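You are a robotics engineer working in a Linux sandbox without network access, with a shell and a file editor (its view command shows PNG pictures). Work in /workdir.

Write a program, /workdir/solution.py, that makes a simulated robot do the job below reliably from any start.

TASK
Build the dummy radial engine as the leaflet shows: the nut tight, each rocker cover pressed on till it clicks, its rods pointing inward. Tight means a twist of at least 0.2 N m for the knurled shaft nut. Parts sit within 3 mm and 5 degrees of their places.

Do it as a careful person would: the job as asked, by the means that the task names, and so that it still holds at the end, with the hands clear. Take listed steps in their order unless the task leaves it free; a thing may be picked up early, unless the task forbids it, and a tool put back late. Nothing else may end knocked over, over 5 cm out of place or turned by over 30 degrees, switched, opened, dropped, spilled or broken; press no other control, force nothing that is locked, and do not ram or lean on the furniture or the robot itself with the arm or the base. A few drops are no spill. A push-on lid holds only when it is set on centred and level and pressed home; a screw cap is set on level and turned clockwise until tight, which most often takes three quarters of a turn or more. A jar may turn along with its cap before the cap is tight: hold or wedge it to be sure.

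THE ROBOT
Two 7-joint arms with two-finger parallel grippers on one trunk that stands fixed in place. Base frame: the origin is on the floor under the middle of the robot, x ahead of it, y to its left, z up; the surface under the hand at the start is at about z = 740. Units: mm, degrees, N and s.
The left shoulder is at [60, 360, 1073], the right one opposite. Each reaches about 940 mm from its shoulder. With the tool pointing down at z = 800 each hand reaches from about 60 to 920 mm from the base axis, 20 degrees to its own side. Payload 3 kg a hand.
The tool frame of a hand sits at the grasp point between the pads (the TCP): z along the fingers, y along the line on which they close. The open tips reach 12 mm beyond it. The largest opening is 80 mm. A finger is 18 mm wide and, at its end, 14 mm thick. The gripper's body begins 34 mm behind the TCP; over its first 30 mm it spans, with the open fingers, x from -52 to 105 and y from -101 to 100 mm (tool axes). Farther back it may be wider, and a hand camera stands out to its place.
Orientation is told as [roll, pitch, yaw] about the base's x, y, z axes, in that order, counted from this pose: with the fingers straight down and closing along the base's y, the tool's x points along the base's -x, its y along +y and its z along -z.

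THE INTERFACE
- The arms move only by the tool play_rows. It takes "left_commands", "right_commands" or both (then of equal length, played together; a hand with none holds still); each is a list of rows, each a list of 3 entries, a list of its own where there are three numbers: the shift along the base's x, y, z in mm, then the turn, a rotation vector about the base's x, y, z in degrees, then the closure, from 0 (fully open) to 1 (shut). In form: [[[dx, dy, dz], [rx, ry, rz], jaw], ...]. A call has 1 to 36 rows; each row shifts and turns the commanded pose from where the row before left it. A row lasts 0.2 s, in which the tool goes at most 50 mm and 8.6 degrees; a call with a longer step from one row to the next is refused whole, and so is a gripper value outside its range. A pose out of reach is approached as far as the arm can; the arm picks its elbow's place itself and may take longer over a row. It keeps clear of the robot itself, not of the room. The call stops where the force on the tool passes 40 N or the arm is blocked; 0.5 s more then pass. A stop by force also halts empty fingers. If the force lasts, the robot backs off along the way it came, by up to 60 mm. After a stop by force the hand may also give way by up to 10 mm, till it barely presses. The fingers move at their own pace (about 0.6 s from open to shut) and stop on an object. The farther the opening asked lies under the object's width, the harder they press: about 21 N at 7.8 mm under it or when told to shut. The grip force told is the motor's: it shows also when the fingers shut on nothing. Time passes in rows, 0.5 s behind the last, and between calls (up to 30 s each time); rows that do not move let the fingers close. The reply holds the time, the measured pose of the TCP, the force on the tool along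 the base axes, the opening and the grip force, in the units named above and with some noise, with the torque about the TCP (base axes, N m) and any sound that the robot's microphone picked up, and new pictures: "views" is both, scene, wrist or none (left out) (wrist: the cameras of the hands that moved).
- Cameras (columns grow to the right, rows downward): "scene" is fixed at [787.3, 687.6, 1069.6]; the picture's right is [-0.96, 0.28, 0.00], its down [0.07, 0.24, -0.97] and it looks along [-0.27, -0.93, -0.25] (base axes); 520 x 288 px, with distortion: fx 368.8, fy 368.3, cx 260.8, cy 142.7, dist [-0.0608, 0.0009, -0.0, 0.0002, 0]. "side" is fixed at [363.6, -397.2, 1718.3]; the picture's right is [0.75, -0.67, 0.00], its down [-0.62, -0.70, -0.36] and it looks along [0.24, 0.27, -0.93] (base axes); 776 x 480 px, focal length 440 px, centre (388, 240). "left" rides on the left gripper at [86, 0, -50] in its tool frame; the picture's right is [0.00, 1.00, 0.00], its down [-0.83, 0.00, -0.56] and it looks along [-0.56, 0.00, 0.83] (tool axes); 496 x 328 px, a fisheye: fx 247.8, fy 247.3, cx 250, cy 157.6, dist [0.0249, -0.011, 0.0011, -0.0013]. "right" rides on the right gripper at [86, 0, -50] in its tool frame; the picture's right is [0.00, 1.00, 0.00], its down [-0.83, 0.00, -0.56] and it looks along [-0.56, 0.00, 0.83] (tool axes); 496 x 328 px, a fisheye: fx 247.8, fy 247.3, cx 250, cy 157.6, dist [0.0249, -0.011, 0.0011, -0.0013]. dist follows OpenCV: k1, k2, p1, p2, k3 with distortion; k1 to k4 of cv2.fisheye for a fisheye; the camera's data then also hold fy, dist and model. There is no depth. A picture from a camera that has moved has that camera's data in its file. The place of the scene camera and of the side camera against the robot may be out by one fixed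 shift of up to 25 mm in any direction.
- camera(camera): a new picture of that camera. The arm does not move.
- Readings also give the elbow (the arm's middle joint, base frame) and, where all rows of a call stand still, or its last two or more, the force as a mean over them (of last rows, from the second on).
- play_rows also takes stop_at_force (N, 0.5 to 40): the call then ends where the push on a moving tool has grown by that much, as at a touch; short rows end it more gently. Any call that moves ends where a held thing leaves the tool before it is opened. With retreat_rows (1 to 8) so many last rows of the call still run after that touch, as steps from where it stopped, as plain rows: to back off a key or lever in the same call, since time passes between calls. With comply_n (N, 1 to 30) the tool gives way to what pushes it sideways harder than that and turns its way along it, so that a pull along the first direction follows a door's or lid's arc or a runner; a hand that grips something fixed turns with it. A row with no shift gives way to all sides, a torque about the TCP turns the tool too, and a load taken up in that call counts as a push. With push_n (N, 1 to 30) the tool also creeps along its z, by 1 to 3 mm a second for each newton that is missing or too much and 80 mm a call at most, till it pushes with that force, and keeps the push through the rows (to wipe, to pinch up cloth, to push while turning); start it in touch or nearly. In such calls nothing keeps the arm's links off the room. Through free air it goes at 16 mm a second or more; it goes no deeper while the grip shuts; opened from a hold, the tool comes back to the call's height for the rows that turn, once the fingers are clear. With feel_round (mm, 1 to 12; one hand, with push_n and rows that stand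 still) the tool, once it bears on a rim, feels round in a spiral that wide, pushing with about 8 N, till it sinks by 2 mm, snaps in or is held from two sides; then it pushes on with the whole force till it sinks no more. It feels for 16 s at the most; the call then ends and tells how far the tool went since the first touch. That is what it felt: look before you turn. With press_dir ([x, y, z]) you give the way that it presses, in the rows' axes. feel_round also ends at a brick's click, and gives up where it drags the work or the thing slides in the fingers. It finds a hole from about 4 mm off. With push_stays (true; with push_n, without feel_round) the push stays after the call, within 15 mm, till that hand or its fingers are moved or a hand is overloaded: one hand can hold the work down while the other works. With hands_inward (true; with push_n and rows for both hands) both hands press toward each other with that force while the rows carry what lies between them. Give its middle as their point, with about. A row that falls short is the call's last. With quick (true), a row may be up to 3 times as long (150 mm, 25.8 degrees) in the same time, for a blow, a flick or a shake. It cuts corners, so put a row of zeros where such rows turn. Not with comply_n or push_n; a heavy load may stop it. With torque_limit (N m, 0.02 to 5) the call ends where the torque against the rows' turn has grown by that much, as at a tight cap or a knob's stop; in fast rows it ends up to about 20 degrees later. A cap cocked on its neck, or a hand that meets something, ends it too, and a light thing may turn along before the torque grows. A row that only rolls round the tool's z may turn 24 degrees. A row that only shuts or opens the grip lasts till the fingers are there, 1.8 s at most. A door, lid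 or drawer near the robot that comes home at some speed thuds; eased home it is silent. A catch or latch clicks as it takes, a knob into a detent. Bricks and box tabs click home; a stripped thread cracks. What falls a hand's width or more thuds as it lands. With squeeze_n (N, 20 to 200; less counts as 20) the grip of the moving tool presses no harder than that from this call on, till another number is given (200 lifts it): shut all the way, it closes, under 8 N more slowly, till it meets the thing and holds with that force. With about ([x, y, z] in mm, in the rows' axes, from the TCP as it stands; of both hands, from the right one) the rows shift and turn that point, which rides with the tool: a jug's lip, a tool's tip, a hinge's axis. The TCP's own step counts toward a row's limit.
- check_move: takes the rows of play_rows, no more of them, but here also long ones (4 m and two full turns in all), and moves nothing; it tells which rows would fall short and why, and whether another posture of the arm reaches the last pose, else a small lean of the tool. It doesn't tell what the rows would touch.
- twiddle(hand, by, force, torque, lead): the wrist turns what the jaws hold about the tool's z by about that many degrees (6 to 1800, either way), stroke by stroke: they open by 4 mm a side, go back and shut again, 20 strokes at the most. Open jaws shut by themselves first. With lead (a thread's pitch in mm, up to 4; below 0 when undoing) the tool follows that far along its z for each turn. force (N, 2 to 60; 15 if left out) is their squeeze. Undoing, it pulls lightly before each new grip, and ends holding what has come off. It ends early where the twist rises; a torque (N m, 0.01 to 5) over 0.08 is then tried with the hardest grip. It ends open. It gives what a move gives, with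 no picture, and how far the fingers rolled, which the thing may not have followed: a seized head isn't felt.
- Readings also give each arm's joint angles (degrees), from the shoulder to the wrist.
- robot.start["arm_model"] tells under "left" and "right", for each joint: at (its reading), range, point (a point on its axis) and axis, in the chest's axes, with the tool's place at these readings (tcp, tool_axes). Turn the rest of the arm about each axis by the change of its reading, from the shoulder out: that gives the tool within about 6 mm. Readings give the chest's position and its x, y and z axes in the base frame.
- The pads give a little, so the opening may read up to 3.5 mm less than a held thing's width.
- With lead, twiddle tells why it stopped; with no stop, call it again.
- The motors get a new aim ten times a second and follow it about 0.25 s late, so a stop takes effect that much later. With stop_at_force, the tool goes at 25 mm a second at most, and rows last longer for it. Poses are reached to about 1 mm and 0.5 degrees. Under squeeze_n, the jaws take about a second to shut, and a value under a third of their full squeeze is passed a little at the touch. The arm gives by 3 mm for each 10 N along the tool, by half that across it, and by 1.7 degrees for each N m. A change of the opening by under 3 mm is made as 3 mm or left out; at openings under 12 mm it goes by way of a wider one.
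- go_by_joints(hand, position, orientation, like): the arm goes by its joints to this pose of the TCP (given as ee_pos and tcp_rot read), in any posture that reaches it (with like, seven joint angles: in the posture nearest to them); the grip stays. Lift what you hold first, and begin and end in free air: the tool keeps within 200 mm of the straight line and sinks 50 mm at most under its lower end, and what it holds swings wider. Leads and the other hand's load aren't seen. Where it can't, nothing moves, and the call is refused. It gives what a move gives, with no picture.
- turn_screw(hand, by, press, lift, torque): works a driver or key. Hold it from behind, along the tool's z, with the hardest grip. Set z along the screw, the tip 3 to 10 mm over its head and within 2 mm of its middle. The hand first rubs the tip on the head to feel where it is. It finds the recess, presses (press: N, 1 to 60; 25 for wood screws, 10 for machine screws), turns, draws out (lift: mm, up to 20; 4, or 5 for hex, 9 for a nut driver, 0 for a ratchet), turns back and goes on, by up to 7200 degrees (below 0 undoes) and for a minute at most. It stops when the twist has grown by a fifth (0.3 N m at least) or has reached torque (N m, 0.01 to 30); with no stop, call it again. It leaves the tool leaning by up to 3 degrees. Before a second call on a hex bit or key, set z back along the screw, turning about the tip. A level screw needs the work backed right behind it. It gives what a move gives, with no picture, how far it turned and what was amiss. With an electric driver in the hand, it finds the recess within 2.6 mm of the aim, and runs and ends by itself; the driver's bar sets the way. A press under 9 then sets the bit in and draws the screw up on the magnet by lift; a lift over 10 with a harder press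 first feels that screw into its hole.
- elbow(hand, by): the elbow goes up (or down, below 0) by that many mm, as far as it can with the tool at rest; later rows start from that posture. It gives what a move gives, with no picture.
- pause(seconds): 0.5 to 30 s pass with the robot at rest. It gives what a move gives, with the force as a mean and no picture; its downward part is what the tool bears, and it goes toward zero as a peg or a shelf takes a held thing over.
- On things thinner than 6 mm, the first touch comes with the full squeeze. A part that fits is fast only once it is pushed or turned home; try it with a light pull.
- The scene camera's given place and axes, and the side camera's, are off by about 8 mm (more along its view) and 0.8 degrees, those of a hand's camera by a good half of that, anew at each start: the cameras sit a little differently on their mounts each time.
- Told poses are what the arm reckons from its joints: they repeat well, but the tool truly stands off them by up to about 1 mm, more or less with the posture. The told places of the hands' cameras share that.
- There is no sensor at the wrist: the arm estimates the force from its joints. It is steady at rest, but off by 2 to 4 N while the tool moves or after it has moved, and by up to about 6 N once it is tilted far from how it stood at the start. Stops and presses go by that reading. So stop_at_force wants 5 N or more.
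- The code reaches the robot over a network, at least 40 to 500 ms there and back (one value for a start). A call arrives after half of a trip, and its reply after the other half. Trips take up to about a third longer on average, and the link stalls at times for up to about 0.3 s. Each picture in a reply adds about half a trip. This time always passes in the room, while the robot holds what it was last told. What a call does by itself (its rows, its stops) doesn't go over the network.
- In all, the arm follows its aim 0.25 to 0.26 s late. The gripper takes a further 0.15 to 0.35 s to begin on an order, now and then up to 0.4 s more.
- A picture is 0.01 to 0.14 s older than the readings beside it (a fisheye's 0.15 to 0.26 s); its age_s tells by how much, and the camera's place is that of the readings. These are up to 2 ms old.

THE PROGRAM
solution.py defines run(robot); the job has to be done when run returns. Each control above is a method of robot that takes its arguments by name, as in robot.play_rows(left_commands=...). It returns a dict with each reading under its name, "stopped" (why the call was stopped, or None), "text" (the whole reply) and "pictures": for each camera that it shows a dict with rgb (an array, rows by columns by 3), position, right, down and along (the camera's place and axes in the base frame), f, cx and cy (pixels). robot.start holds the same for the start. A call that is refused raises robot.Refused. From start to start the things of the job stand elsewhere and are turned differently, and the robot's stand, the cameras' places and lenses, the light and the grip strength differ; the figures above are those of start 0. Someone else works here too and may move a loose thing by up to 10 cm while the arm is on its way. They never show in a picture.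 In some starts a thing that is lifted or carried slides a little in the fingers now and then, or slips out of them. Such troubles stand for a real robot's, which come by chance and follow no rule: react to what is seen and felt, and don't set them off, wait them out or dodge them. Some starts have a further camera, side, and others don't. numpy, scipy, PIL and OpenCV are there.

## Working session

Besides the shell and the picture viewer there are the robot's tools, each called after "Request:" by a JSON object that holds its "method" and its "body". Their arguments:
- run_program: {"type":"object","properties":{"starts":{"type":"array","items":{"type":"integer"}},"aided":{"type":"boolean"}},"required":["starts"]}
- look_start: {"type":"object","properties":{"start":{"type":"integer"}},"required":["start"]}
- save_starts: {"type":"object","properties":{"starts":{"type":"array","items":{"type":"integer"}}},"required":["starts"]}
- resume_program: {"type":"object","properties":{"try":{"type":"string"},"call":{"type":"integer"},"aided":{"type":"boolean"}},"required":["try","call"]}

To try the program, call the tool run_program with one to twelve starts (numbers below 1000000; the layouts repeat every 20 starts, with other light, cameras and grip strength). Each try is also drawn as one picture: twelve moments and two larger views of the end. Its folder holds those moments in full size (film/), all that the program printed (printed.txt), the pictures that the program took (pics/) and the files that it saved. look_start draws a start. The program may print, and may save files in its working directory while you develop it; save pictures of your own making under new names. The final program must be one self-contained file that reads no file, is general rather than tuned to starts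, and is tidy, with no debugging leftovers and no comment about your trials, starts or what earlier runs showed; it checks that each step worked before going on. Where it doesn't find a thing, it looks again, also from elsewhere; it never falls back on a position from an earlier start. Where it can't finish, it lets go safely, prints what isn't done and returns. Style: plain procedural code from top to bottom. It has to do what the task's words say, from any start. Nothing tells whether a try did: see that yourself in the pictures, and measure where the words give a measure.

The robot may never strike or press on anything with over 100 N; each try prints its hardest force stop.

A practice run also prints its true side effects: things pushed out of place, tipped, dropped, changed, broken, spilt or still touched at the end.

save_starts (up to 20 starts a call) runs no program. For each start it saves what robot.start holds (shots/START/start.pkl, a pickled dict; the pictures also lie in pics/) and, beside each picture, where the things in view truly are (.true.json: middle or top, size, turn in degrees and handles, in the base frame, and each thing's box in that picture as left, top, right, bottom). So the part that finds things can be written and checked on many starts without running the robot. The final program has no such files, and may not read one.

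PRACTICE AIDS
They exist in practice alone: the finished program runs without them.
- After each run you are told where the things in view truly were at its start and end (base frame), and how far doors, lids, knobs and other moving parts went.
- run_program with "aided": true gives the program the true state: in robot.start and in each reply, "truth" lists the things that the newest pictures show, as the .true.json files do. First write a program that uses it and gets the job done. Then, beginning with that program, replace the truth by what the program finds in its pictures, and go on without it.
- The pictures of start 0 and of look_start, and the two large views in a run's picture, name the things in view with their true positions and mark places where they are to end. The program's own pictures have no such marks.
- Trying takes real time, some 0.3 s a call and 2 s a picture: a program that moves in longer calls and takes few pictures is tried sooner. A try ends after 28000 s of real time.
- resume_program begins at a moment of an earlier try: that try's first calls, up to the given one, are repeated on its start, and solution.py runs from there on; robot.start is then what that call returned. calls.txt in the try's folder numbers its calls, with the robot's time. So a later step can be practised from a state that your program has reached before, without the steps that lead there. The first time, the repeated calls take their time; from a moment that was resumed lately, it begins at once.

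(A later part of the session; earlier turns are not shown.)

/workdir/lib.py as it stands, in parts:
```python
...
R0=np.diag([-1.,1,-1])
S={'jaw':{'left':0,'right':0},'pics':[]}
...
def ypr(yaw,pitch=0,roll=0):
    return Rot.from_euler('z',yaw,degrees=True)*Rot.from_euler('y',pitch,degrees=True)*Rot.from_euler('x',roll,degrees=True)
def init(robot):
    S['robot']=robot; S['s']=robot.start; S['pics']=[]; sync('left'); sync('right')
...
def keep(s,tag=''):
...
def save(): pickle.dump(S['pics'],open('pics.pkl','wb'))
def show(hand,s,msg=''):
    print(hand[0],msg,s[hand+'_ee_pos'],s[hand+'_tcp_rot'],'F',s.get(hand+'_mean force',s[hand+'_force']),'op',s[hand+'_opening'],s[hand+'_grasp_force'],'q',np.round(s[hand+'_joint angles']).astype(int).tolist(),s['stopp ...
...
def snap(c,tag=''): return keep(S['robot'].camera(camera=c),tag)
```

View /workdir/runs/004_start6/film.png

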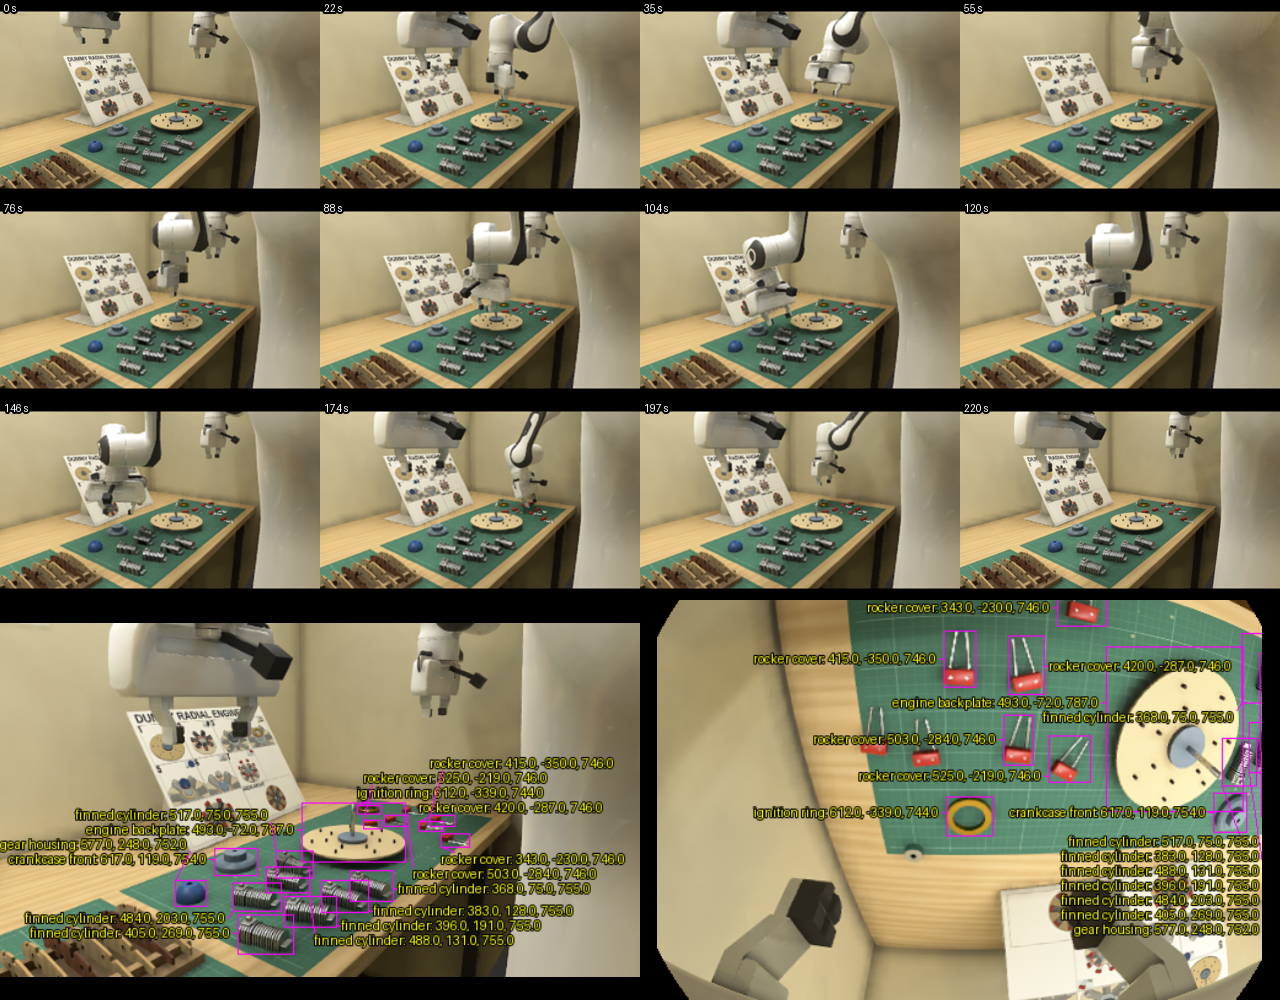

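```bash
cd /workdir
cat >> lib.py <<'E'

from scipy.optimize import least_squares
def fk(model,q):
    R=np.eye(3); t=np.zeros(3); pts=[]; axes=[]
    for p,a,d in zip(model['point'],model['axis'],np.radians(np.array(q)-model['at'])):
        p=np.array(p); a=np.array(a)/np.linalg.norm(a)
        pts.append(R@p+t); axes.append(R@a)
        K=np.array([[0,-a[2],a[1]],[a[2],0,-a[0]],[-a[1],a[0],0]])
        Q=np.eye(3)+np.sin(d)*K+(1-np.cos(d))*K@K
        t=t+R@(p-Q@p); R=R@Q
    c=np.array([0,0,1073.])
    return R@model['tcp']+t+c, R@np.array(model['tool_axes']).T, np.array(pts)+c, np.array(axes)
def ik(hand,p,r,yaw):
    m=S['robot'].start['arm_model'][hand]; sg=1 if hand=='right' else -1
    R=r.as_matrix()@R0; lo,hi=np.array(m['range']).T
    j1=sg*np.degrees(np.arctan2(p[1]+sg*360,p[0]-60))
    q0=np.clip([j1,20,0,125,0,35,j1-sg*yaw],lo+5,hi-5)
    def res(q):
        t,Q,pts,ax=fk(m,q)
        return np.r_[t-p,200*Rot.from_matrix(Q@R.T).as_rotvec(),0.01*q[2],0.5*ax[3][2]]
    o=least_squares(res,q0,bounds=(lo+4,hi-4))
    return o.x,np.abs(o.fun[:6]).max()
def goj(hand,p,yaw,pitch=0,roll=0):
    r=ypr(yaw,pitch,roll); q,e=ik(hand,np.array(p,float),r,yaw)
    try:
        s=keep(S['robot'].go_by_joints(hand=hand,position=[float(v) for v in p],orientation=r.as_euler('xyz',degrees=True).tolist(),like=q.tolist()))
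    except S['robot'].Refused as x:
        print('REFUSED',p,yaw,q.round(),e,x); return None
    show(hand,s,f'J {np.round(p,1).tolist()} {yaw} like {q.round().astype(int).tolist()} e{e:.1f}')
    S['cmd'+hand]=(np.array(p,float),r)
    return s
def camj(hand,cpos,yaw,pitch,tag=''):
    R=ypr(yaw,pitch).as_matrix()@R0
    if goj(hand,np.array(cpos)-R@[86,0,-50.],yaw,pitch): snap(hand,tag)
E
cat > solution.py <<'E'
import sys; sys.path.insert(0,'/workdir')
from lib import *
def th(name):
    return [t for t in S['truth'] if t['name']==name]
def run(robot):
    init(robot); S['truth']=robot.start['truth']; keep(robot.start,'start')
    x,y,_=th('engine backplate')[0]['centre']
    s=goj('left',[430,250,1020],0,15); print(s['text']); snap('left','first')
    goj('right',[430,-250,1020],0,15); snap('right','first')
    for dx,dy in[(-150,-90),(20,-90),(20,-250),(-150,-250)]:
        camj('right',[x+dx,y+dy,1000],0,20,'survey')
    goj('right',[400,-330,1020],0)
    for dx,dy in[(-150,130),(20,130),(20,310),(-150,310)]:
        camj('left',[x+dx,y+dy,1000],0,20,'survey')
    save()
E
```

```text
(no output)
```

Request:
{"method": "run_program", "body": {"starts": [6], "aided": true}}

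```text
start 6: the program crashed; ended at 2 s after 2 calls; force stops 0; side effects: none; picture: runs/005_start6/film.png
truly, at the start (base frame, mm): engine backplate middle [493.0, -72.0, 787.0], turned -93.0 degrees; finned cylinder middle [368.0, 75.0, 755.0], turned -2.0 degrees; finned cylinder middle [517.0, 75.0, 755.0], turned -4.0 degrees; finned cylinder middle [383.0, 128.0, 755.0], turned 4.0 degrees; finned cylinder middle [488.0, 131.0, 755.0], turned 11.0 degrees; finned cylinder middle [396.0, 191.0, 755.0], turned 19.0 degrees; finned cylinder middle [484.0, 203.0, 755.0], turned 17.0 degrees; finned cylinder middle [405.0, 269.0, 755.0], turned 10.0 degrees; crankcase front middle [617.0, 119.0, 754.0], turned -86.0 degrees; ignition ring middle [612.0, -339.0, 744.0], turned -23.0 degrees; gear housing middle [577.0, 248.0, 752.0], turned -9.0 degrees; rocker cover middle [343.0, -230.0, 746.0], turned -7.0 degrees; rocker cover middle [525.0, -219.0, 746.0], turned -27.0 degrees; rocker cover middle [420.0, -287.0, 746.0], turned 15.0 degrees; rocker cover middle [503.0, -284.0, 746.0], turned -7.0 degrees; rocker cover middle [415.0, -350.0, 746.0], turned -3.0 degrees
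truly, at the end (base frame, mm): engine backplate middle [493.0, -72.0, 787.0], turned -93.0 degrees; finned cylinder middle [368.0, 75.0, 755.0], turned -2.0 degrees; finned cylinder middle [517.0, 75.0, 755.0], turned -4.0 degrees; finned cylinder middle [383.0, 128.0, 755.0], turned 4.0 degrees; finned cylinder middle [488.0, 131.0, 755.0], turned 11.0 degrees; finned cylinder middle [396.0, 191.0, 755.0], turned 19.0 degrees; finned cylinder middle [484.0, 203.0, 755.0], turned 17.0 degrees; finned cylinder middle [405.0, 269.0, 755.0], turned 10.0 degrees; crankcase front middle [617.0, 119.0, 754.0], turned -86.0 degrees; ignition ring middle [612.0, -339.0, 744.0], turned -23.0 degrees; gear housing middle [577.0, 248.0, 752.0], turned -9.0 degrees; rocker cover middle [343.0, -230.0, 746.0], turned -7.0 degrees; rocker cover middle [525.0, -219.0, 746.0], turned -27.0 degrees; rocker cover middle [420.0, -287.0, 746.0], turned 15.0 degrees; rocker cover middle [503.0, -284.0, 746.0], turned -7.0 degrees; rocker cover middle [415.0, -350.0, 746.0], turned -3.0 degrees
l J [430, 250, 1020] 0 like [15, -16, 0, 142, 4, 69, 13] e0.0 [429.0, 250.0, 1019.7] [0.0, 14.7, -0.1] F [2.3, 1.4, 0.6] op 80.0 0.0 q [14, -16, 0, 142, 4, 68, 13] None 1.9
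clock: 1.9
left_ee_pos: [429.0, 250.0, 1019.7]
left_tcp_rot: [0.0, 14.7, -0.1]
left_force: [2.3, 1.4, 0.6]
left_wrist_torque: [-0.16, 0.01, 0.14]
left_opening: 80.0
left_grasp_force: 0.0
left_joint angles: [14.4, -16.2, 0.5, 142.0, 4.1, 68.5, 12.8]
left_elbow: [50.8, 361.8, 1399.1]
right_ee_pos: [486.8, -272.2, 1000.1]
right_tcp_rot: [0.0, 0.0, 0.0]
right_force: [0.1, -0.1, 0.5]
right_wrist_torque: [0.0, 0.02, -0.06]
right_opening: 80.0
right_grasp_force: 0.0
right_joint angles: [5.8, -13.7, 5.8, 145.1, 1.8, 48.6, 10.1]
right_elbow: [64.1, -350.9, 1399.0]
chest position: [0.1, 0.2, 1073.1]
chest axes: [[1.0, 0.0001, -0.0001], [-0.0001, 1.0, -0.0001], [0.0001, 0.0001, 1.0]]
Traceback (most recent call last):
  File "solution.py", line 8, in run
    s=goj('left',[430,250,1020],0,15); print(s['text']); snap('left','first')
                                                         ~~~~^^^^^^^^^^^^^^^^
  File "/workdir/lib.py", line 48, in snap
    def snap(c,tag=''): return keep(S['robot'].camera(camera=c),tag)
                               ~~~~^^^^^^^^^^^^^^^^^^^^^^^^^^^^^^^^^
  File "/workdir/lib.py", line 16, in keep
    p['ee']=s[c+'_ee_pos']; p['rpy']=s[c+'_tcp_rot']; p['opening']=s[c+'_opening']; p['q']=s[c+'_joint angles']
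            ~^^^^^^^^^^^^^
KeyError: 'left_ee_pos'
```

```bash
cd /workdir; python3 - <<'E'
s=open('/workdir/lib.py').read()
s=s.replace("def snap(c,tag=''): return keep(S['robot'].camera(camera=c),tag)","def snap(c,tag=''):\n    s=keep(S['robot'].play_rows(**{c+'_commands':[[[0,0,0],[0,0,0],S['jaw'][c]]]},views='wrist'),tag); show(c,s,'snap'); return s")
open('/workdir/lib.py','w').write(s)
E
sed -i "s/print(s\['text'\]); //" solution.py
```

```text
(no output)
```

Request:
{"method": "run_program", "body": {"starts": [0,1,2,3,4,5,6,7,8,9], "aided": true}}

```text
start 0: the program ran to its end; ended at 34 s after 20 calls; force stops 0; side effects: none; picture: runs/006_start0/film.png
truly, at the start (base frame, mm): engine backplate middle [628.0, -132.0, 787.0], turned -88.0 degrees; finned cylinder middle [462.0, -94.0, 755.0], turned 29.0 degrees; finned cylinder middle [545.0, 14.0, 755.0], turned 9.0 degrees; finned cylinder middle [405.0, -21.0, 755.0], turned 4.0 degrees; finned cylinder middle [680.0, 66.0, 755.0], turned 38.0 degrees; finned cylinder middle [439.0, 104.0, 755.0], turned -25.0 degrees; finned cylinder middle [556.0, 73.0, 755.0], turned -1.0 degrees; finned cylinder middle [438.0, 189.0, 755.0], turned 33.0 degrees; crankcase front middle [820.0, 111.0, 754.0], turned -86.0 degrees; ignition ring middle [708.0, -403.0, 744.0], turned -173.0 degrees; gear housing middle [709.0, 182.0, 752.0], turned -98.0 degrees; rocker cover middle [401.0, -198.0, 746.0], turned -16.0 degrees; rocker cover middle [683.0, -298.0, 746.0], turned -9.0 degrees; rocker cover middle [516.0, -281.0, 746.0], turned 20.0 degrees; rocker cover middle [603.0, -329.0, 746.0], turned 3.0 degrees; rocker cover middle [416.0, -290.0, 746.0], turned 0.0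 degrees
truly, at the end (base frame, mm): engine backplate middle [628.0, -132.0, 787.0], turned -88.0 degrees; finned cylinder middle [462.0, -94.0, 755.0], turned 29.0 degrees; finned cylinder middle [545.0, 14.0, 755.0], turned 9.0 degrees; finned cylinder middle [405.0, -21.0, 755.0], turned 4.0 degrees; finned cylinder middle [680.0, 66.0, 755.0], turned 38.0 degrees; finned cylinder middle [439.0, 104.0, 755.0], turned -25.0 degrees; finned cylinder middle [556.0, 73.0, 755.0], turned -1.0 degrees; finned cylinder middle [438.0, 189.0, 755.0], turned 33.0 degrees; crankcase front middle [820.0, 111.0, 754.0], turned -86.0 degrees; ignition ring middle [708.0, -403.0, 744.0], turned -173.0 degrees; gear housing middle [709.0, 182.0, 752.0], turned -98.0 degrees; rocker cover middle [401.0, -198.0, 746.0], turned -16.0 degrees; rocker cover middle [683.0, -298.0, 746.0], turned -9.0 degrees; rocker cover middle [516.0, -281.0, 746.0], turned 20.0 degrees; rocker cover middle [603.0, -329.0, 746.0], turned 3.0 degrees; rocker cover middle [416.0, -290.0, 746.0], turned 0.0 degrees
1019.8] [0.2, 14.9, 0.1] F [2.11, -1.23, 0.16] op 79.9 0.0 q [14, -16, 1, 142, 4, 69, 12] None 5.4
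r J [541.7, -222.0, 923.6] 0 like [14, 14, 0, 121, 5, 65, 11] e0.0 [542.4, -221.9, 924.0] [0.1, 20.2, 0.3] F [0.9, -0.4, 1.7] op 79.9 0.1 q [14, 14, 1, 121, 5, 65, 11] None 7.5
r snap [542.0, -221.9, 924.1] [0.2, 20.1, 0.2] F [1.24, 0.38, 0.87] op 79.9 0.1 q [14, 14, 1, 121, 5, 65, 11] None 8.6
r J [711.7, -222.0, 923.6] 0 like [11, 42, 0, 75, 4, 82, 10] e0.0 [711.3, -222.1, 923.5] [0.2, 20.1, 0.2] F [0.7, -2.0, 0.0] op 79.9 0.0 q [11, 42, 0, 75, 4, 82, 9] None 11.2
r snap [711.3, -222.1, 923.5] [0.2, 20.1, 0.2] F [0.51, -2.1, 0.13] op 79.9 0.0 q [11, 42, 0, 75, 4, 82, 9] None 12.2
r J [711.7, -382.0, 923.6] 0 like [-2, 40, 0, 80, -1, 81, -2] e0.0 [712.1, -383.4, 923.7] [0.3, 20.1, -0.1] F [2.3, 0.4, 0.5] op 79.9 0.2 q [-2, 40, 0, 80, 0, 81, -2] None 13.9
r snap [711.7, -382.1, 923.4] [0.1, 20.1, 0.0] F [0.66, -0.91, 0.4] op 79.9 0.0 q [-2, 40, 0, 80, 0, 81, -2] None 14.9
r J [541.7, -382.0, 923.6] 0 like [-2, 11, 0, 124, -1, 64, -2] e0.0 [541.6, -382.4, 923.7] [0.1, 20.0, -0.1] F [2.1, -1.9, -1.0] op 79.9 0.1 q [-2, 12, -1, 124, -1, 64, -2] None 17.5
r snap [541.9, -382.2, 923.5] [0.1, 20.1, -0.1] F [2.15, -1.78, -1.06] op 79.9 0.0 q [-2, 12, -1, 124, -1, 64, -2] None 18.6
r J [400, -330, 1020] 0 like [5, -34, 0, 159, 0, 55, 5] e0.0 [400.4, -330.0, 1020.0] [0.1, 0.0, 0.0] F [1.0, 1.5, -0.1] op 79.9 0.0 q [4, -34, 0, 159, 0, 55, 5] None 21.1
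l J [541.7, -2.0, 923.6] 0 like [34, 28, 0, 99, 12, 70, 28] e0.0 [542.3, -2.4, 923.1] [0.3, 20.0, 0.0] F [-0.3, -1.2, 3.2] op 79.9 0.2 q [32, 28, 2, 99, 11, 70, 29] None 23.5
l snap [542.1, -2.0, 923.5] [0.1, 19.9, 0.0] F [-1.0, -0.98, 3.23] op 79.9 0.1 q [32, 28, 2, 99, 11, 70, 29] None 24.6
REFUSED [711.71255822  -2.         923.60163663] 0 [ 24.  70.  10.  27.   0. 100.  29.] 3.751924205711458 it found no way there; nothing moved
l J [711.7, 178.0, 923.6] 0 like [14, 45, 0, 71, 5, 84, 13] e0.0 [711.3, 176.4, 923.4] [0.0, 20.1, -0.2] F [-1.1, -1.3, -1.0] op 79.9 0.0 q [14, 45, 0, 71, 5, 84, 13] None 27.9
l snap [711.7, 178.5, 923.4] [0.0, 20.0, -0.2] F [-1.18, -1.52, -0.73] op 79.9 0.0 q [14, 45, 0, 71, 5, 84, 13] None 29.7
l J [541.7, 178.0, 923.6] 0 like [19, 16, 0, 118, 7, 65, 15] e0.0 [541.3, 178.4, 923.6] [-0.1, 20.0, -0.2] F [-0.8, -3.2, 0.2] op 79.9 0.0 q [17, 16, 2, 118, 6, 65, 15] None 32.3
l snap [541.6, 178.4, 923.5] [0.0, 20.1, -0.2] F [-0.71, -3.25, 0.21] op 79.9 0.0 q [17, 16, 2, 118, 6, 65, 15] None 33.4

start 1: the program ran to its end; ended at 31 s after 21 calls; force stops 0; side effects: none; picture: runs/006_start1/film.png
truly, at the start (base frame, mm): engine backplate middle [578.0, -80.0, 787.0], turned -90.0 degrees; finned cylinder middle [417.0, 67.0, 755.0], turned -8.0 degrees; finned cylinder middle [615.0, 72.0, 755.0], turned 11.0 degrees; finned cylinder middle [457.0, 128.0, 755.0], turned 1.0 degrees; finned cylinder middle [658.0, 154.0, 755.0], turned 14.0 degrees; finned cylinder middle [431.0, 190.0, 755.0], turned -14.0 degrees; finned cylinder middle [553.0, 160.0, 755.0], turned -1.0 degrees; finned cylinder middle [538.0, 294.0, 755.0], turned -20.0 degrees; crankcase front middle [776.0, 273.0, 754.0], turned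 -2.0 degrees; ignition ring middle [737.0, -416.0, 744.0], turned 110.0 degrees; gear housing middle [414.0, 385.0, 752.0], turned -161.0 degrees; rocker cover middle [407.0, -217.0, 746.0], turned 16.0 degrees; rocker cover middle [644.0, -219.0, 746.0], turned 14.0 degrees; rocker cover middle [435.0, -287.0, 746.0], turned -30.0 degrees; rocker cover middle [542.0, -276.0, 746.0], turned -2.0 degrees; rocker cover middle [397.0, -350.0, 746.0], turned -5.0 degrees
truly, at the end (base frame, mm): engine backplate middle [578.0, -80.0, 787.0], turned -90.0 degrees; finned cylinder middle [417.0, 67.0, 755.0], turned -8.0 degrees; finned cylinder middle [615.0, 72.0, 755.0], turned 11.0 degrees; finned cylinder middle [457.0, 128.0, 755.0], turned 1.0 degrees; finned cylinder middle [658.0, 154.0, 755.0], turned 14.0 degrees; finned cylinder middle [431.0, 190.0, 755.0], turned -14.0 degrees; finned cylinder middle [553.0, 160.0, 755.0], turned -1.0 degrees; finned cylinder middle [538.0, 294.0, 755.0], turned -20.0 degrees; crankcase front middle [776.0, 273.0, 754.0], turned -2.0 degrees; ignition ring middle [737.0, -416.0, 744.0], turned 110.0 degrees; gear housing middle [414.0, 385.0, 752.0], turned -161.0 degrees; rocker cover middle [407.0, -217.0, 746.0], turned 16.0 degrees; rocker cover middle [644.0, -219.0, 746.0], turned 14.0 degrees; rocker cover middle [435.0, -287.0, 746.0], turned -30.0 degrees; rocker cover middle [542.0, -276.0, 746.0], turned -2.0 degrees; rocker cover middle [397.0, -350.0, 746.0], turned -5.0 degrees
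0 like [21, 9, 0, 128, 8, 62, 16] e0.0 [491.8, -169.6, 923.6] [-0.2, 20.2, 0.0] F [-0.4, -0.4, 0.7] op 80.0 0.0 q [17, 9, 4, 128, 7, 62, 17] None 6.8
r snap [491.6, -169.8, 923.8] [-0.1, 20.1, 0.0] F [-0.47, -0.29, 0.98] op 80.0 0.1 q [17, 9, 4, 128, 7, 62, 17] None 7.8
r J [661.7, -170.0, 923.6] 0 like [16, 35, 0, 88, 6, 77, 14] e0.0 [662.0, -169.8, 923.4] [-0.1, 20.2, 0.0] F [0.3, 0.1, 0.2] op 80.0 0.0 q [17, 35, -2, 88, 6, 77, 13] None 10.0
r snap [661.9, -169.7, 923.7] [-0.1, 20.1, 0.0] F [0.29, 0.29, 0.28] op 80.0 0.1 q [17, 35, -2, 88, 6, 77, 13] None 11.0
r J [661.7, -330.0, 923.6] 0 like [3, 30, 0, 95, 1, 74, 2] e0.0 [661.8, -330.2, 923.9] [0.0, 20.1, -0.1] F [0.3, 0.0, -0.3] op 80.0 0.0 q [2, 30, 0, 95, 1, 75, 2] None 12.6
r snap [662.0, -329.8, 923.3] [-0.1, 20.1, 0.0] F [0.65, 0.36, 0.02] op 80.0 0.0 q [2, 30, 0, 95, 1, 74, 2] None 13.5
r J [491.7, -330.0, 923.6] 0 like [4, 4, 0, 135, 1, 61, 3] e0.0 [491.3, -330.0, 924.1] [-0.1, 20.0, 0.0] F [0.3, 0.1, 0.1] op 80.0 0.0 q [3, 4, 1, 135, 1, 61, 3] None 15.7
r snap [491.7, -330.0, 924.0] [-0.1, 20.1, 0.0] F [0.16, 0.19, 0.22] op 80.0 0.0 q [3, 4, 1, 134, 1, 62, 3] None 16.6
r J [400, -330, 1020] 0 like [5, -34, 0, 159, 0, 55, 5] e0.0 [399.6, -330.5, 1019.2] [-0.1, 0.0, -0.1] F [2.0, 0.2, 0.4] op 80.0 0.0 q [5, -34, 0, 159, 0, 55, 5] None 18.8
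l J [491.7, 50.0, 923.6] 0 like [32, 17, 0, 116, 12, 64, 26] e0.0 [491.9, 49.8, 923.8] [0.2, 20.0, 0.0] F [0.8, 1.6, 1.8] op 80.0 0.0 q [31, 17, 1, 116, 11, 64, 26] None 20.7
l snap [491.6, 49.8, 923.9] [0.0, 19.8, 0.0] F [0.18, 0.37, 2.7] op 80.0 0.0 q [31, 17, 1, 117, 11, 64, 26] None 21.6
l J [661.7, 50.0, 923.6] 0 like [25, 43, 0, 73, 8, 82, 22] e0.0 [661.4, 49.8, 923.4] [0.1, 20.0, -0.1] F [-0.5, 0.4, -0.1] op 80.0 0.2 q [26, 43, -1, 74, 9, 82, 22] None 24.0
l snap [661.4, 49.9, 923.7] [0.1, 19.9, -0.1] F [-0.52, 0.81, -0.2] op 80.0 0.1 q [26, 43, -1, 74, 9, 82, 22] None 24.9
l J [661.7, 230.0, 923.6] 0 like [11, 32, 0, 92, 4, 75, 9] e0.0 [661.7, 230.7, 923.7] [-0.1, 19.8, -0.1] F [0.8, 0.1, 1.3] op 80.0 0.0 q [12, 32, -1, 92, 4, 75, 9] None 26.5
l snap [661.8, 230.2, 923.8] [0.1, 19.9, -0.1] F [-0.22, -0.64, 1.25] op 80.0 0.0 q [12, 32, -1, 92, 4, 75, 9] None 27.5
l J [491.7, 230.0, 923.6] 0 like [15, 7, 0, 131, 6, 62, 11] e0.0 [491.3, 230.0, 923.9] [0.1, 19.8, -0.1] F [-0.8, 0.3, 0.3] op 80.0 0.1 q [14, 6, 1, 132, 6, 61, 12] None 29.7
l snap [491.5, 230.0, 923.8] [0.1, 19.9, -0.1] F [-0.86, 0.31, 0.37] op 80.0 0.1 q [14, 6, 1, 132, 6, 61, 12] None 30.6

start 2: the program ran to its end; ended at 32 s after 21 calls; force stops 0; side effects: none; picture: runs/006_start2/film.png
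truly, at the start (base frame, mm): engine backplate middle [632.0, -83.0, 787.0], turned -96.0 degrees; finned cylinder middle [461.0, -52.0, 755.0], turned -2.0 degrees; finned cylinder middle [551.0, 67.0, 755.0], turned 16.0 degrees; finned cylinder middle [456.0, 105.0, 755.0], turned 17.0 degrees; finned cylinder middle [694.0, 105.0, 755.0], turned 34.0 degrees; finned cylinder middle [482.0, 188.0, 755.0], turned 3.0 degrees; finned cylinder middle [594.0, 215.0, 755.0], turned 2.0 degrees; finned cylinder middle [473.0, 296.0, 755.0], turned -17.0 degrees; crankcase front middle [753.0, 251.0, 754.0], turned -139.0 degrees; ignition ring middle [739.0, -319.0, 744.0], turned -77.0 degrees; gear housing middle [630.0, 286.0, 752.0], turned 74.0 degrees; rocker cover middle [461.0, -209.0, 746.0], turned -35.0 degrees; rocker cover middle [606.0, -229.0, 746.0], turned 4.0 degrees; rocker cover middle [505.0, -285.0, 746.0], turned -3.0 degrees; rocker cover middle [595.0, -296.0, 746.0], turned -16.0 degrees; rocker cover middle [472.0, -344.0, 746.0], turned -5.0 degrees
truly, at the end (base frame, mm): engine backplate middle [632.0, -83.0, 787.0], turned -96.0 degrees; finned cylinder middle [461.0, -52.0, 755.0], turned -2.0 degrees; finned cylinder middle [551.0, 67.0, 755.0], turned 16.0 degrees; finned cylinder middle [456.0, 105.0, 755.0], turned 17.0 degrees; finned cylinder middle [694.0, 105.0, 755.0], turned 34.0 degrees; finned cylinder middle [482.0, 188.0, 755.0], turned 3.0 degrees; finned cylinder middle [594.0, 215.0, 755.0], turned 2.0 degrees; finned cylinder middle [473.0, 296.0, 755.0], turned -17.0 degrees; crankcase front middle [753.0, 251.0, 754.0], turned -139.0 degrees; ignition ring middle [739.0, -319.0, 744.0], turned -77.0 degrees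; gear housing middle [630.0, 286.0, 752.0], turned 74.0 degrees; rocker cover middle [461.0, -209.0, 746.0], turned -35.0 degrees; rocker cover middle [606.0, -229.0, 746.0], turned 4.0 degrees; rocker cover middle [505.0, -285.0, 746.0], turned -3.0 degrees; rocker cover middle [595.0, -296.0, 746.0], turned -16.0 degrees; rocker cover middle [472.0, -344.0, 746.0], turned -5.0 degrees
 66, 15] e0.0 [546.2, -173.3, 923.3] [-0.2, 20.1, 0.0] F [-0.8, -1.1, 0.1] op 80.0 0.2 q [19, 17, 0, 117, 7, 66, 15] None 6.8
r snap [546.2, -173.4, 923.6] [-0.2, 20.0, -0.1] F [-0.82, -0.95, 0.18] op 80.0 0.1 q [19, 17, 0, 117, 7, 66, 15] None 7.6
r J [715.7, -173.0, 923.6] 0 like [14, 46, 0, 69, 5, 85, 13] e0.0 [715.7, -173.1, 923.1] [-0.2, 20.0, -0.1] F [0.5, -1.2, 0.8] op 80.0 0.0 q [15, 46, -1, 69, 5, 85, 13] None 9.9
r snap [715.9, -173.0, 923.4] [-0.2, 20.0, -0.1] F [0.62, -0.88, 0.86] op 80.0 0.2 q [15, 46, -1, 69, 5, 85, 13] None 10.7
r J [715.7, -333.0, 923.6] 0 like [2, 40, 0, 78, 1, 81, 2] e0.0 [715.5, -333.7, 923.7] [-0.1, 20.0, -0.2] F [-0.8, 0.3, 0.7] op 80.0 0.1 q [2, 40, 0, 78, 1, 81, 2] None 12.1
r snap [716.3, -333.2, 923.8] [-0.2, 20.0, 0.0] F [-0.82, 0.2, 0.23] op 80.0 0.0 q [2, 41, 0, 78, 1, 81, 2] None 12.9
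r J [545.7, -333.0, 923.6] 0 like [3, 12, 0, 124, 1, 64, 2] e0.0 [545.8, -333.0, 924.0] [-0.2, 19.9, -0.1] F [0.3, -0.4, 0.0] op 80.0 0.1 q [3, 12, 0, 124, 1, 64, 2] None 15.1
r snap [546.1, -332.9, 923.9] [-0.2, 20.0, -0.1] F [0.32, -0.28, -0.01] op 80.0 0.2 q [3, 12, 0, 123, 1, 64, 2] None 15.9
r J [400, -330, 1020] 0 like [5, -34, 0, 159, 0, 55, 5] e0.0 [399.8, -329.8, 1020.5] [-0.2, 0.1, -0.1] F [0.3, 1.1, -1.1] op 80.0 0.1 q [4, -34, 2, 159, 1, 55, 5] None 18.3
l J [545.7, 47.0, 923.6] 0 like [30, 25, 0, 105, 11, 68, 24] e0.0 [546.1, 48.1, 923.4] [0.1, 19.9, 0.1] F [-0.3, -1.2, 1.1] op 80.0 0.2 q [29, 24, 1, 105, 10, 68, 25] None 21.0
l snap [545.6, 46.3, 923.6] [0.1, 19.9, 0.0] F [-0.29, -1.07, 1.02] op 80.0 0.0 q [29, 24, 1, 105, 10, 68, 25] None 22.6
l J [715.7, 47.0, 923.6] 0 like [23, 60, 0, 44, 8, 94, 23] e0.0 [715.4, 47.2, 923.2] [0.0, 20.0, -0.1] F [-1.1, -0.5, 0.6] op 80.0 0.0 q [23, 60, 0, 45, 8, 94, 22] None 25.2
l snap [715.3, 47.0, 923.6] [0.0, 19.9, -0.1] F [-1.07, -0.35, 0.71] op 80.0 0.0 q [23, 60, 0, 45, 8, 94, 22] None 26.1
l J [715.7, 227.0, 923.6] 0 like [10, 43, 0, 74, 4, 83, 9] e0.0 [715.6, 227.3, 923.5] [-0.1, 19.9, -0.1] F [-0.1, -1.4, 0.2] op 80.0 0.0 q [11, 43, 0, 74, 4, 83, 9] None 28.0
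l snap [715.8, 227.2, 923.6] [0.0, 20.0, -0.1] F [-0.22, -1.18, 0.14] op 80.0 0.0 q [11, 43, 0, 74, 4, 83, 9] None 28.8
l J [545.7, 227.0, 923.6] 0 like [14, 14, 0, 120, 5, 65, 11] e0.0 [545.1, 226.6, 923.4] [-0.1, 19.9, -0.1] F [1.3, -0.2, 0.2] op 80.0 0.0 q [13, 14, 1, 120, 5, 65, 11] None 31.0
l snap [545.3, 226.7, 923.2] [-0.1, 20.0, -0.1] F [1.23, -0.23, 0.19] op 80.0 0.0 q [13, 14, 1, 120, 5, 65, 11] None 31.8

start 3: the program ran to its end; ended at 31 s after 21 calls; force stops 0; side effects: none; picture: runs/006_start3/film.png
truly, at the start (base frame, mm): engine backplate middle [608.0, -133.0, 787.0], turned -99.0 degrees; finned cylinder middle [433.0, -116.0, 755.0], turned -15.0 degrees; finned cylinder middle [543.0, 26.0, 755.0], turned 1.0 degrees; finned cylinder middle [455.0, 30.0, 755.0], turned -3.0 degrees; finned cylinder middle [584.0, 86.0, 755.0], turned 7.0 degrees; finned cylinder middle [448.0, 114.0, 755.0], turned -3.0 degrees; finned cylinder middle [649.0, 154.0, 755.0], turned -4.0 degrees; finned cylinder middle [504.0, 224.0, 755.0], turned -20.0 degrees; crankcase front middle [674.0, 74.0, 754.0], turned -90.0 degrees; ignition ring middle [661.0, -526.0, 744.0], turned 5.0 degrees; gear housing middle [679.0, 223.0, 752.0], turned 41.0 degrees; rocker cover middle [442.0, -247.0, 746.0], turned -9.0 degrees; rocker cover middle [612.0, -284.0, 746.0], turned 4.0 degrees; rocker cover middle [422.0, -316.0, 746.0], turned 31.0 degrees; rocker cover middle [511.0, -301.0, 746.0], turned -3.0 degrees; rocker cover middle [452.0, -396.0, 746.0], turned -5.0 degrees
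truly, at the end (base frame, mm): engine backplate middle [608.0, -133.0, 787.0], turned -99.0 degrees; finned cylinder middle [433.0, -116.0, 755.0], turned -15.0 degrees; finned cylinder middle [543.0, 26.0, 755.0], turned 1.0 degrees; finned cylinder middle [455.0, 30.0, 755.0], turned -3.0 degrees; finned cylinder middle [584.0, 86.0, 755.0], turned 7.0 degrees; finned cylinder middle [448.0, 114.0, 755.0], turned -3.0 degrees; finned cylinder middle [649.0, 154.0, 755.0], turned -4.0 degrees; finned cylinder middle [504.0, 224.0, 755.0], turned -20.0 degrees; crankcase front middle [674.0, 74.0, 754.0], turned -90.0 degrees; ignition ring middle [661.0, -526.0, 744.0], turned 5.0 degrees; gear housing middle [679.0, 223.0, 752.0], turned 41.0 degrees; rocker cover middle [442.0, -247.0, 746.0], turned -9.0 degrees; rocker cover middle [612.0, -284.0, 746.0], turned 4.0 degrees; rocker cover middle [422.0, -316.0, 746.0], turned 31.0 degrees; rocker cover middle [511.0, -301.0, 746.0], turned -3.0 degrees; rocker cover middle [452.0, -396.0, 746.0], turned -5.0 degrees
ke [15, 11, 0, 125, 6, 63, 11] e0.0 [521.3, -222.5, 923.1] [0.0, 20.2, 0.1] F [-1.5, 0.9, 2.6] op 80.0 0.1 q [14, 11, 1, 125, 6, 64, 12] None 6.2
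r snap [521.2, -222.7, 923.3] [0.0, 20.1, 0.1] F [-1.44, 0.89, 2.84] op 80.0 0.1 q [14, 11, 1, 125, 6, 63, 12] None 7.0
r J [691.7, -223.0, 923.6] 0 like [11, 38, 0, 82, 4, 79, 10] e0.0 [691.9, -222.9, 923.4] [0.0, 20.2, 0.1] F [-0.8, 0.0, 1.9] op 80.0 0.0 q [11, 38, 0, 82, 4, 80, 10] None 9.1
r snap [691.8, -223.0, 923.5] [0.0, 20.1, 0.1] F [-0.82, -0.13, 1.67] op 80.0 0.1 q [11, 38, 0, 82, 4, 79, 10] None 9.9
r J [691.7, -383.0, 923.6] 0 like [-2, 36, 0, 86, -1, 78, -2] e0.0 [692.0, -381.4, 923.6] [0.1, 20.1, 0.0] F [-0.3, 0.1, 2.7] op 80.0 0.0 q [-2, 36, 0, 86, 0, 78, -2] None 11.9
r snap [691.4, -382.7, 923.7] [0.1, 20.1, 0.1] F [-0.03, 0.2, 3.67] op 80.0 0.1 q [-2, 36, 0, 86, 0, 78, -2] None 13.5
r J [521.7, -383.0, 923.6] 0 like [-3, 9, 0, 129, -1, 63, -2] e0.0 [521.3, -383.4, 923.6] [0.1, 20.0, 0.0] F [1.2, 1.5, 1.0] op 80.0 0.1 q [-2, 8, 0, 129, -1, 63, -2] None 15.5
r snap [521.7, -383.2, 923.5] [0.1, 20.1, 0.1] F [1.22, 1.5, 0.97] op 80.0 0.1 q [-2, 9, 0, 128, -1, 63, -2] None 16.4
r J [400, -330, 1020] 0 like [5, -34, 0, 159, 0, 55, 5] e0.0 [399.6, -330.1, 1020.0] [0.0, 0.0, -0.2] F [-2.2, 0.9, 1.6] op 80.0 0.1 q [4, -34, 1, 159, 0, 55, 5] None 18.4
l J [521.7, -3.0, 923.6] 0 like [35, 26, 0, 104, 12, 68, 29] e0.0 [521.3, -2.9, 923.4] [0.1, 19.9, 0.1] F [-0.9, 1.0, 1.0] op 80.0 0.1 q [34, 26, 1, 104, 12, 68, 29] None 20.6
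l snap [521.6, -2.9, 923.6] [0.0, 19.9, 0.1] F [-0.86, 0.93, 1.08] op 80.0 0.1 q [34, 26, 1, 104, 12, 68, 29] None 21.4
l J [691.7, -3.0, 923.6] 0 like [27, 60, 0, 45, 9, 93, 26] e0.0 [691.3, -3.1, 923.5] [0.1, 19.9, 0.0] F [-1.4, 0.4, 0.7] op 80.0 0.0 q [27, 60, 0, 45, 9, 93, 26] None 24.0
l snap [691.3, -3.2, 923.8] [0.1, 19.9, 0.0] F [-1.39, 0.36, 0.68] op 80.0 0.2 q [27, 59, 0, 45, 9, 93, 26] None 24.8
l J [691.7, 177.0, 923.6] 0 like [15, 40, 0, 79, 5, 81, 13] e0.0 [692.1, 176.8, 924.0] [0.0, 19.8, 0.0] F [-0.6, 0.7, 0.6] op 80.0 0.1 q [15, 40, 0, 79, 5, 80, 13] None 26.8
l snap [691.8, 176.8, 923.8] [0.1, 19.9, 0.0] F [-0.8, 0.63, 0.94] op 80.0 0.1 q [15, 40, 0, 79, 5, 80, 13] None 27.6
l J [521.7, 177.0, 923.6] 0 like [19, 13, 0, 122, 7, 64, 15] e0.0 [521.4, 176.9, 923.7] [0.1, 19.8, 0.0] F [-0.1, 0.3, -0.2] op 80.0 0.0 q [18, 13, 2, 122, 7, 64, 16] None 29.8
l snap [521.8, 177.0, 923.7] [0.1, 19.9, 0.0] F [0.01, 0.25, -0.15] op 80.0 0.1 q [18, 13, 2, 122, 7, 64, 16] None 30.6

start 4: the program ran to its end; ended at 27 s after 21 calls; force stops 0; side effects: none; picture: runs/006_start4/film.png
truly, at the start (base frame, mm): engine backplate middle [476.0, -90.0, 787.0], turned 95.0 degrees; finned cylinder middle [358.0, 53.0, 755.0], turned 6.0 degrees; finned cylinder middle [488.0, 66.0, 755.0], turned 7.0 degrees; finned cylinder middle [355.0, 134.0, 755.0], turned -15.0 degrees; finned cylinder middle [581.0, 89.0, 755.0], turned -28.0 degrees; finned cylinder middle [382.0, 198.0, 755.0], turned -4.0 degrees; finned cylinder middle [490.0, 136.0, 755.0], turned -37.0 degrees; finned cylinder middle [443.0, 280.0, 755.0], turned -18.0 degrees; crankcase front middle [751.0, 218.0, 754.0], turned 155.0 degrees; ignition ring middle [643.0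, -273.0, 744.0], turned 25.0 degrees; gear housing middle [696.0, 120.0, 752.0], turned -142.0 degrees; rocker cover middle [411.0, -239.0, 746.0], turned -6.0 degrees; rocker cover middle [520.0, -234.0, 746.0], turned -3.0 degrees; rocker cover middle [405.0, -296.0, 746.0], turned -20.0 degrees; rocker cover middle [501.0, -287.0, 746.0], turned -7.0 degrees; rocker cover middle [473.0, -415.0, 746.0], turned -20.0 degrees
truly, at the end (base frame, mm): engine backplate middle [476.0, -90.0, 787.0], turned 95.0 degrees; finned cylinder middle [358.0, 53.0, 755.0], turned 6.0 degrees; finned cylinder middle [488.0, 66.0, 755.0], turned 7.0 degrees; finned cylinder middle [355.0, 134.0, 755.0], turned -15.0 degrees; finned cylinder middle [581.0, 89.0, 755.0], turned -28.0 degrees; finned cylinder middle [382.0, 198.0, 755.0], turned -4.0 degrees; finned cylinder middle [490.0, 136.0, 755.0], turned -37.0 degrees; finned cylinder middle [443.0, 280.0, 755.0], turned -18.0 degrees; crankcase front middle [751.0, 218.0, 754.0], turned 155.0 degrees; ignition ring middle [643.0, -273.0, 744.0], turned 25.0 degrees; gear housing middle [696.0, 120.0, 752.0], turned -142.0 degrees; rocker cover middle [411.0, -239.0, 746.0], turned -6.0 degrees; rocker cover middle [520.0, -234.0, 746.0], turned -3.0 degrees; rocker cover middle [405.0, -296.0, 746.0], turned -20.0 degrees; rocker cover middle [501.0, -287.0, 746.0], turned -7.0 degrees; rocker cover middle [473.0, -415.0, 746.0], turned -20.0 degrees
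, 18] e0.0 [389.2, -179.9, 923.7] [-0.1, 20.2, -0.1] F [0.7, -0.5, -1.3] op 80.0 0.0 q [19, -5, 6, 147, 11, 58, 18] None 7.0
r snap [389.2, -180.0, 923.7] [0.1, 20.1, -0.2] F [0.74, -0.93, -1.34] op 80.0 0.0 q [19, -6, 6, 147, 11, 57, 18] None 7.9
r J [559.7, -180.0, 923.6] 0 like [18, 18, 0, 114, 7, 67, 14] e0.0 [560.7, -179.8, 923.9] [0.1, 20.3, -0.1] F [0.7, -0.5, 0.5] op 80.0 0.1 q [15, 18, 3, 114, 6, 67, 15] None 9.7
r snap [560.1, -179.8, 924.0] [0.1, 20.1, -0.1] F [0.24, -0.19, 0.61] op 80.0 0.1 q [15, 18, 3, 114, 6, 67, 15] None 10.6
r J [559.7, -340.0, 923.6] 0 like [2, 14, 0, 121, 1, 65, 2] e0.0 [560.0, -340.4, 923.9] [0.1, 20.1, 0.0] F [0.5, 0.2, 0.3] op 80.0 0.0 q [2, 14, 0, 120, 1, 66, 1] None 11.9
r snap [559.6, -339.9, 923.5] [0.0, 20.1, 0.0] F [0.3, 0.18, 0.45] op 80.0 0.0 q [2, 14, 0, 120, 1, 65, 2] None 12.7
r J [389.7, -340.0, 923.6] 0 like [3, -12, 0, 154, 1, 58, 2] e0.0 [389.5, -339.7, 923.7] [0.0, 20.0, -0.1] F [1.4, 0.2, -0.8] op 80.0 0.0 q [3, -12, 0, 154, 1, 58, 2] None 14.5
r snap [389.5, -339.9, 923.9] [0.0, 20.1, 0.0] F [1.34, -0.1, -0.69] op 80.0 0.1 q [3, -12, 0, 154, 1, 58, 2] None 15.3
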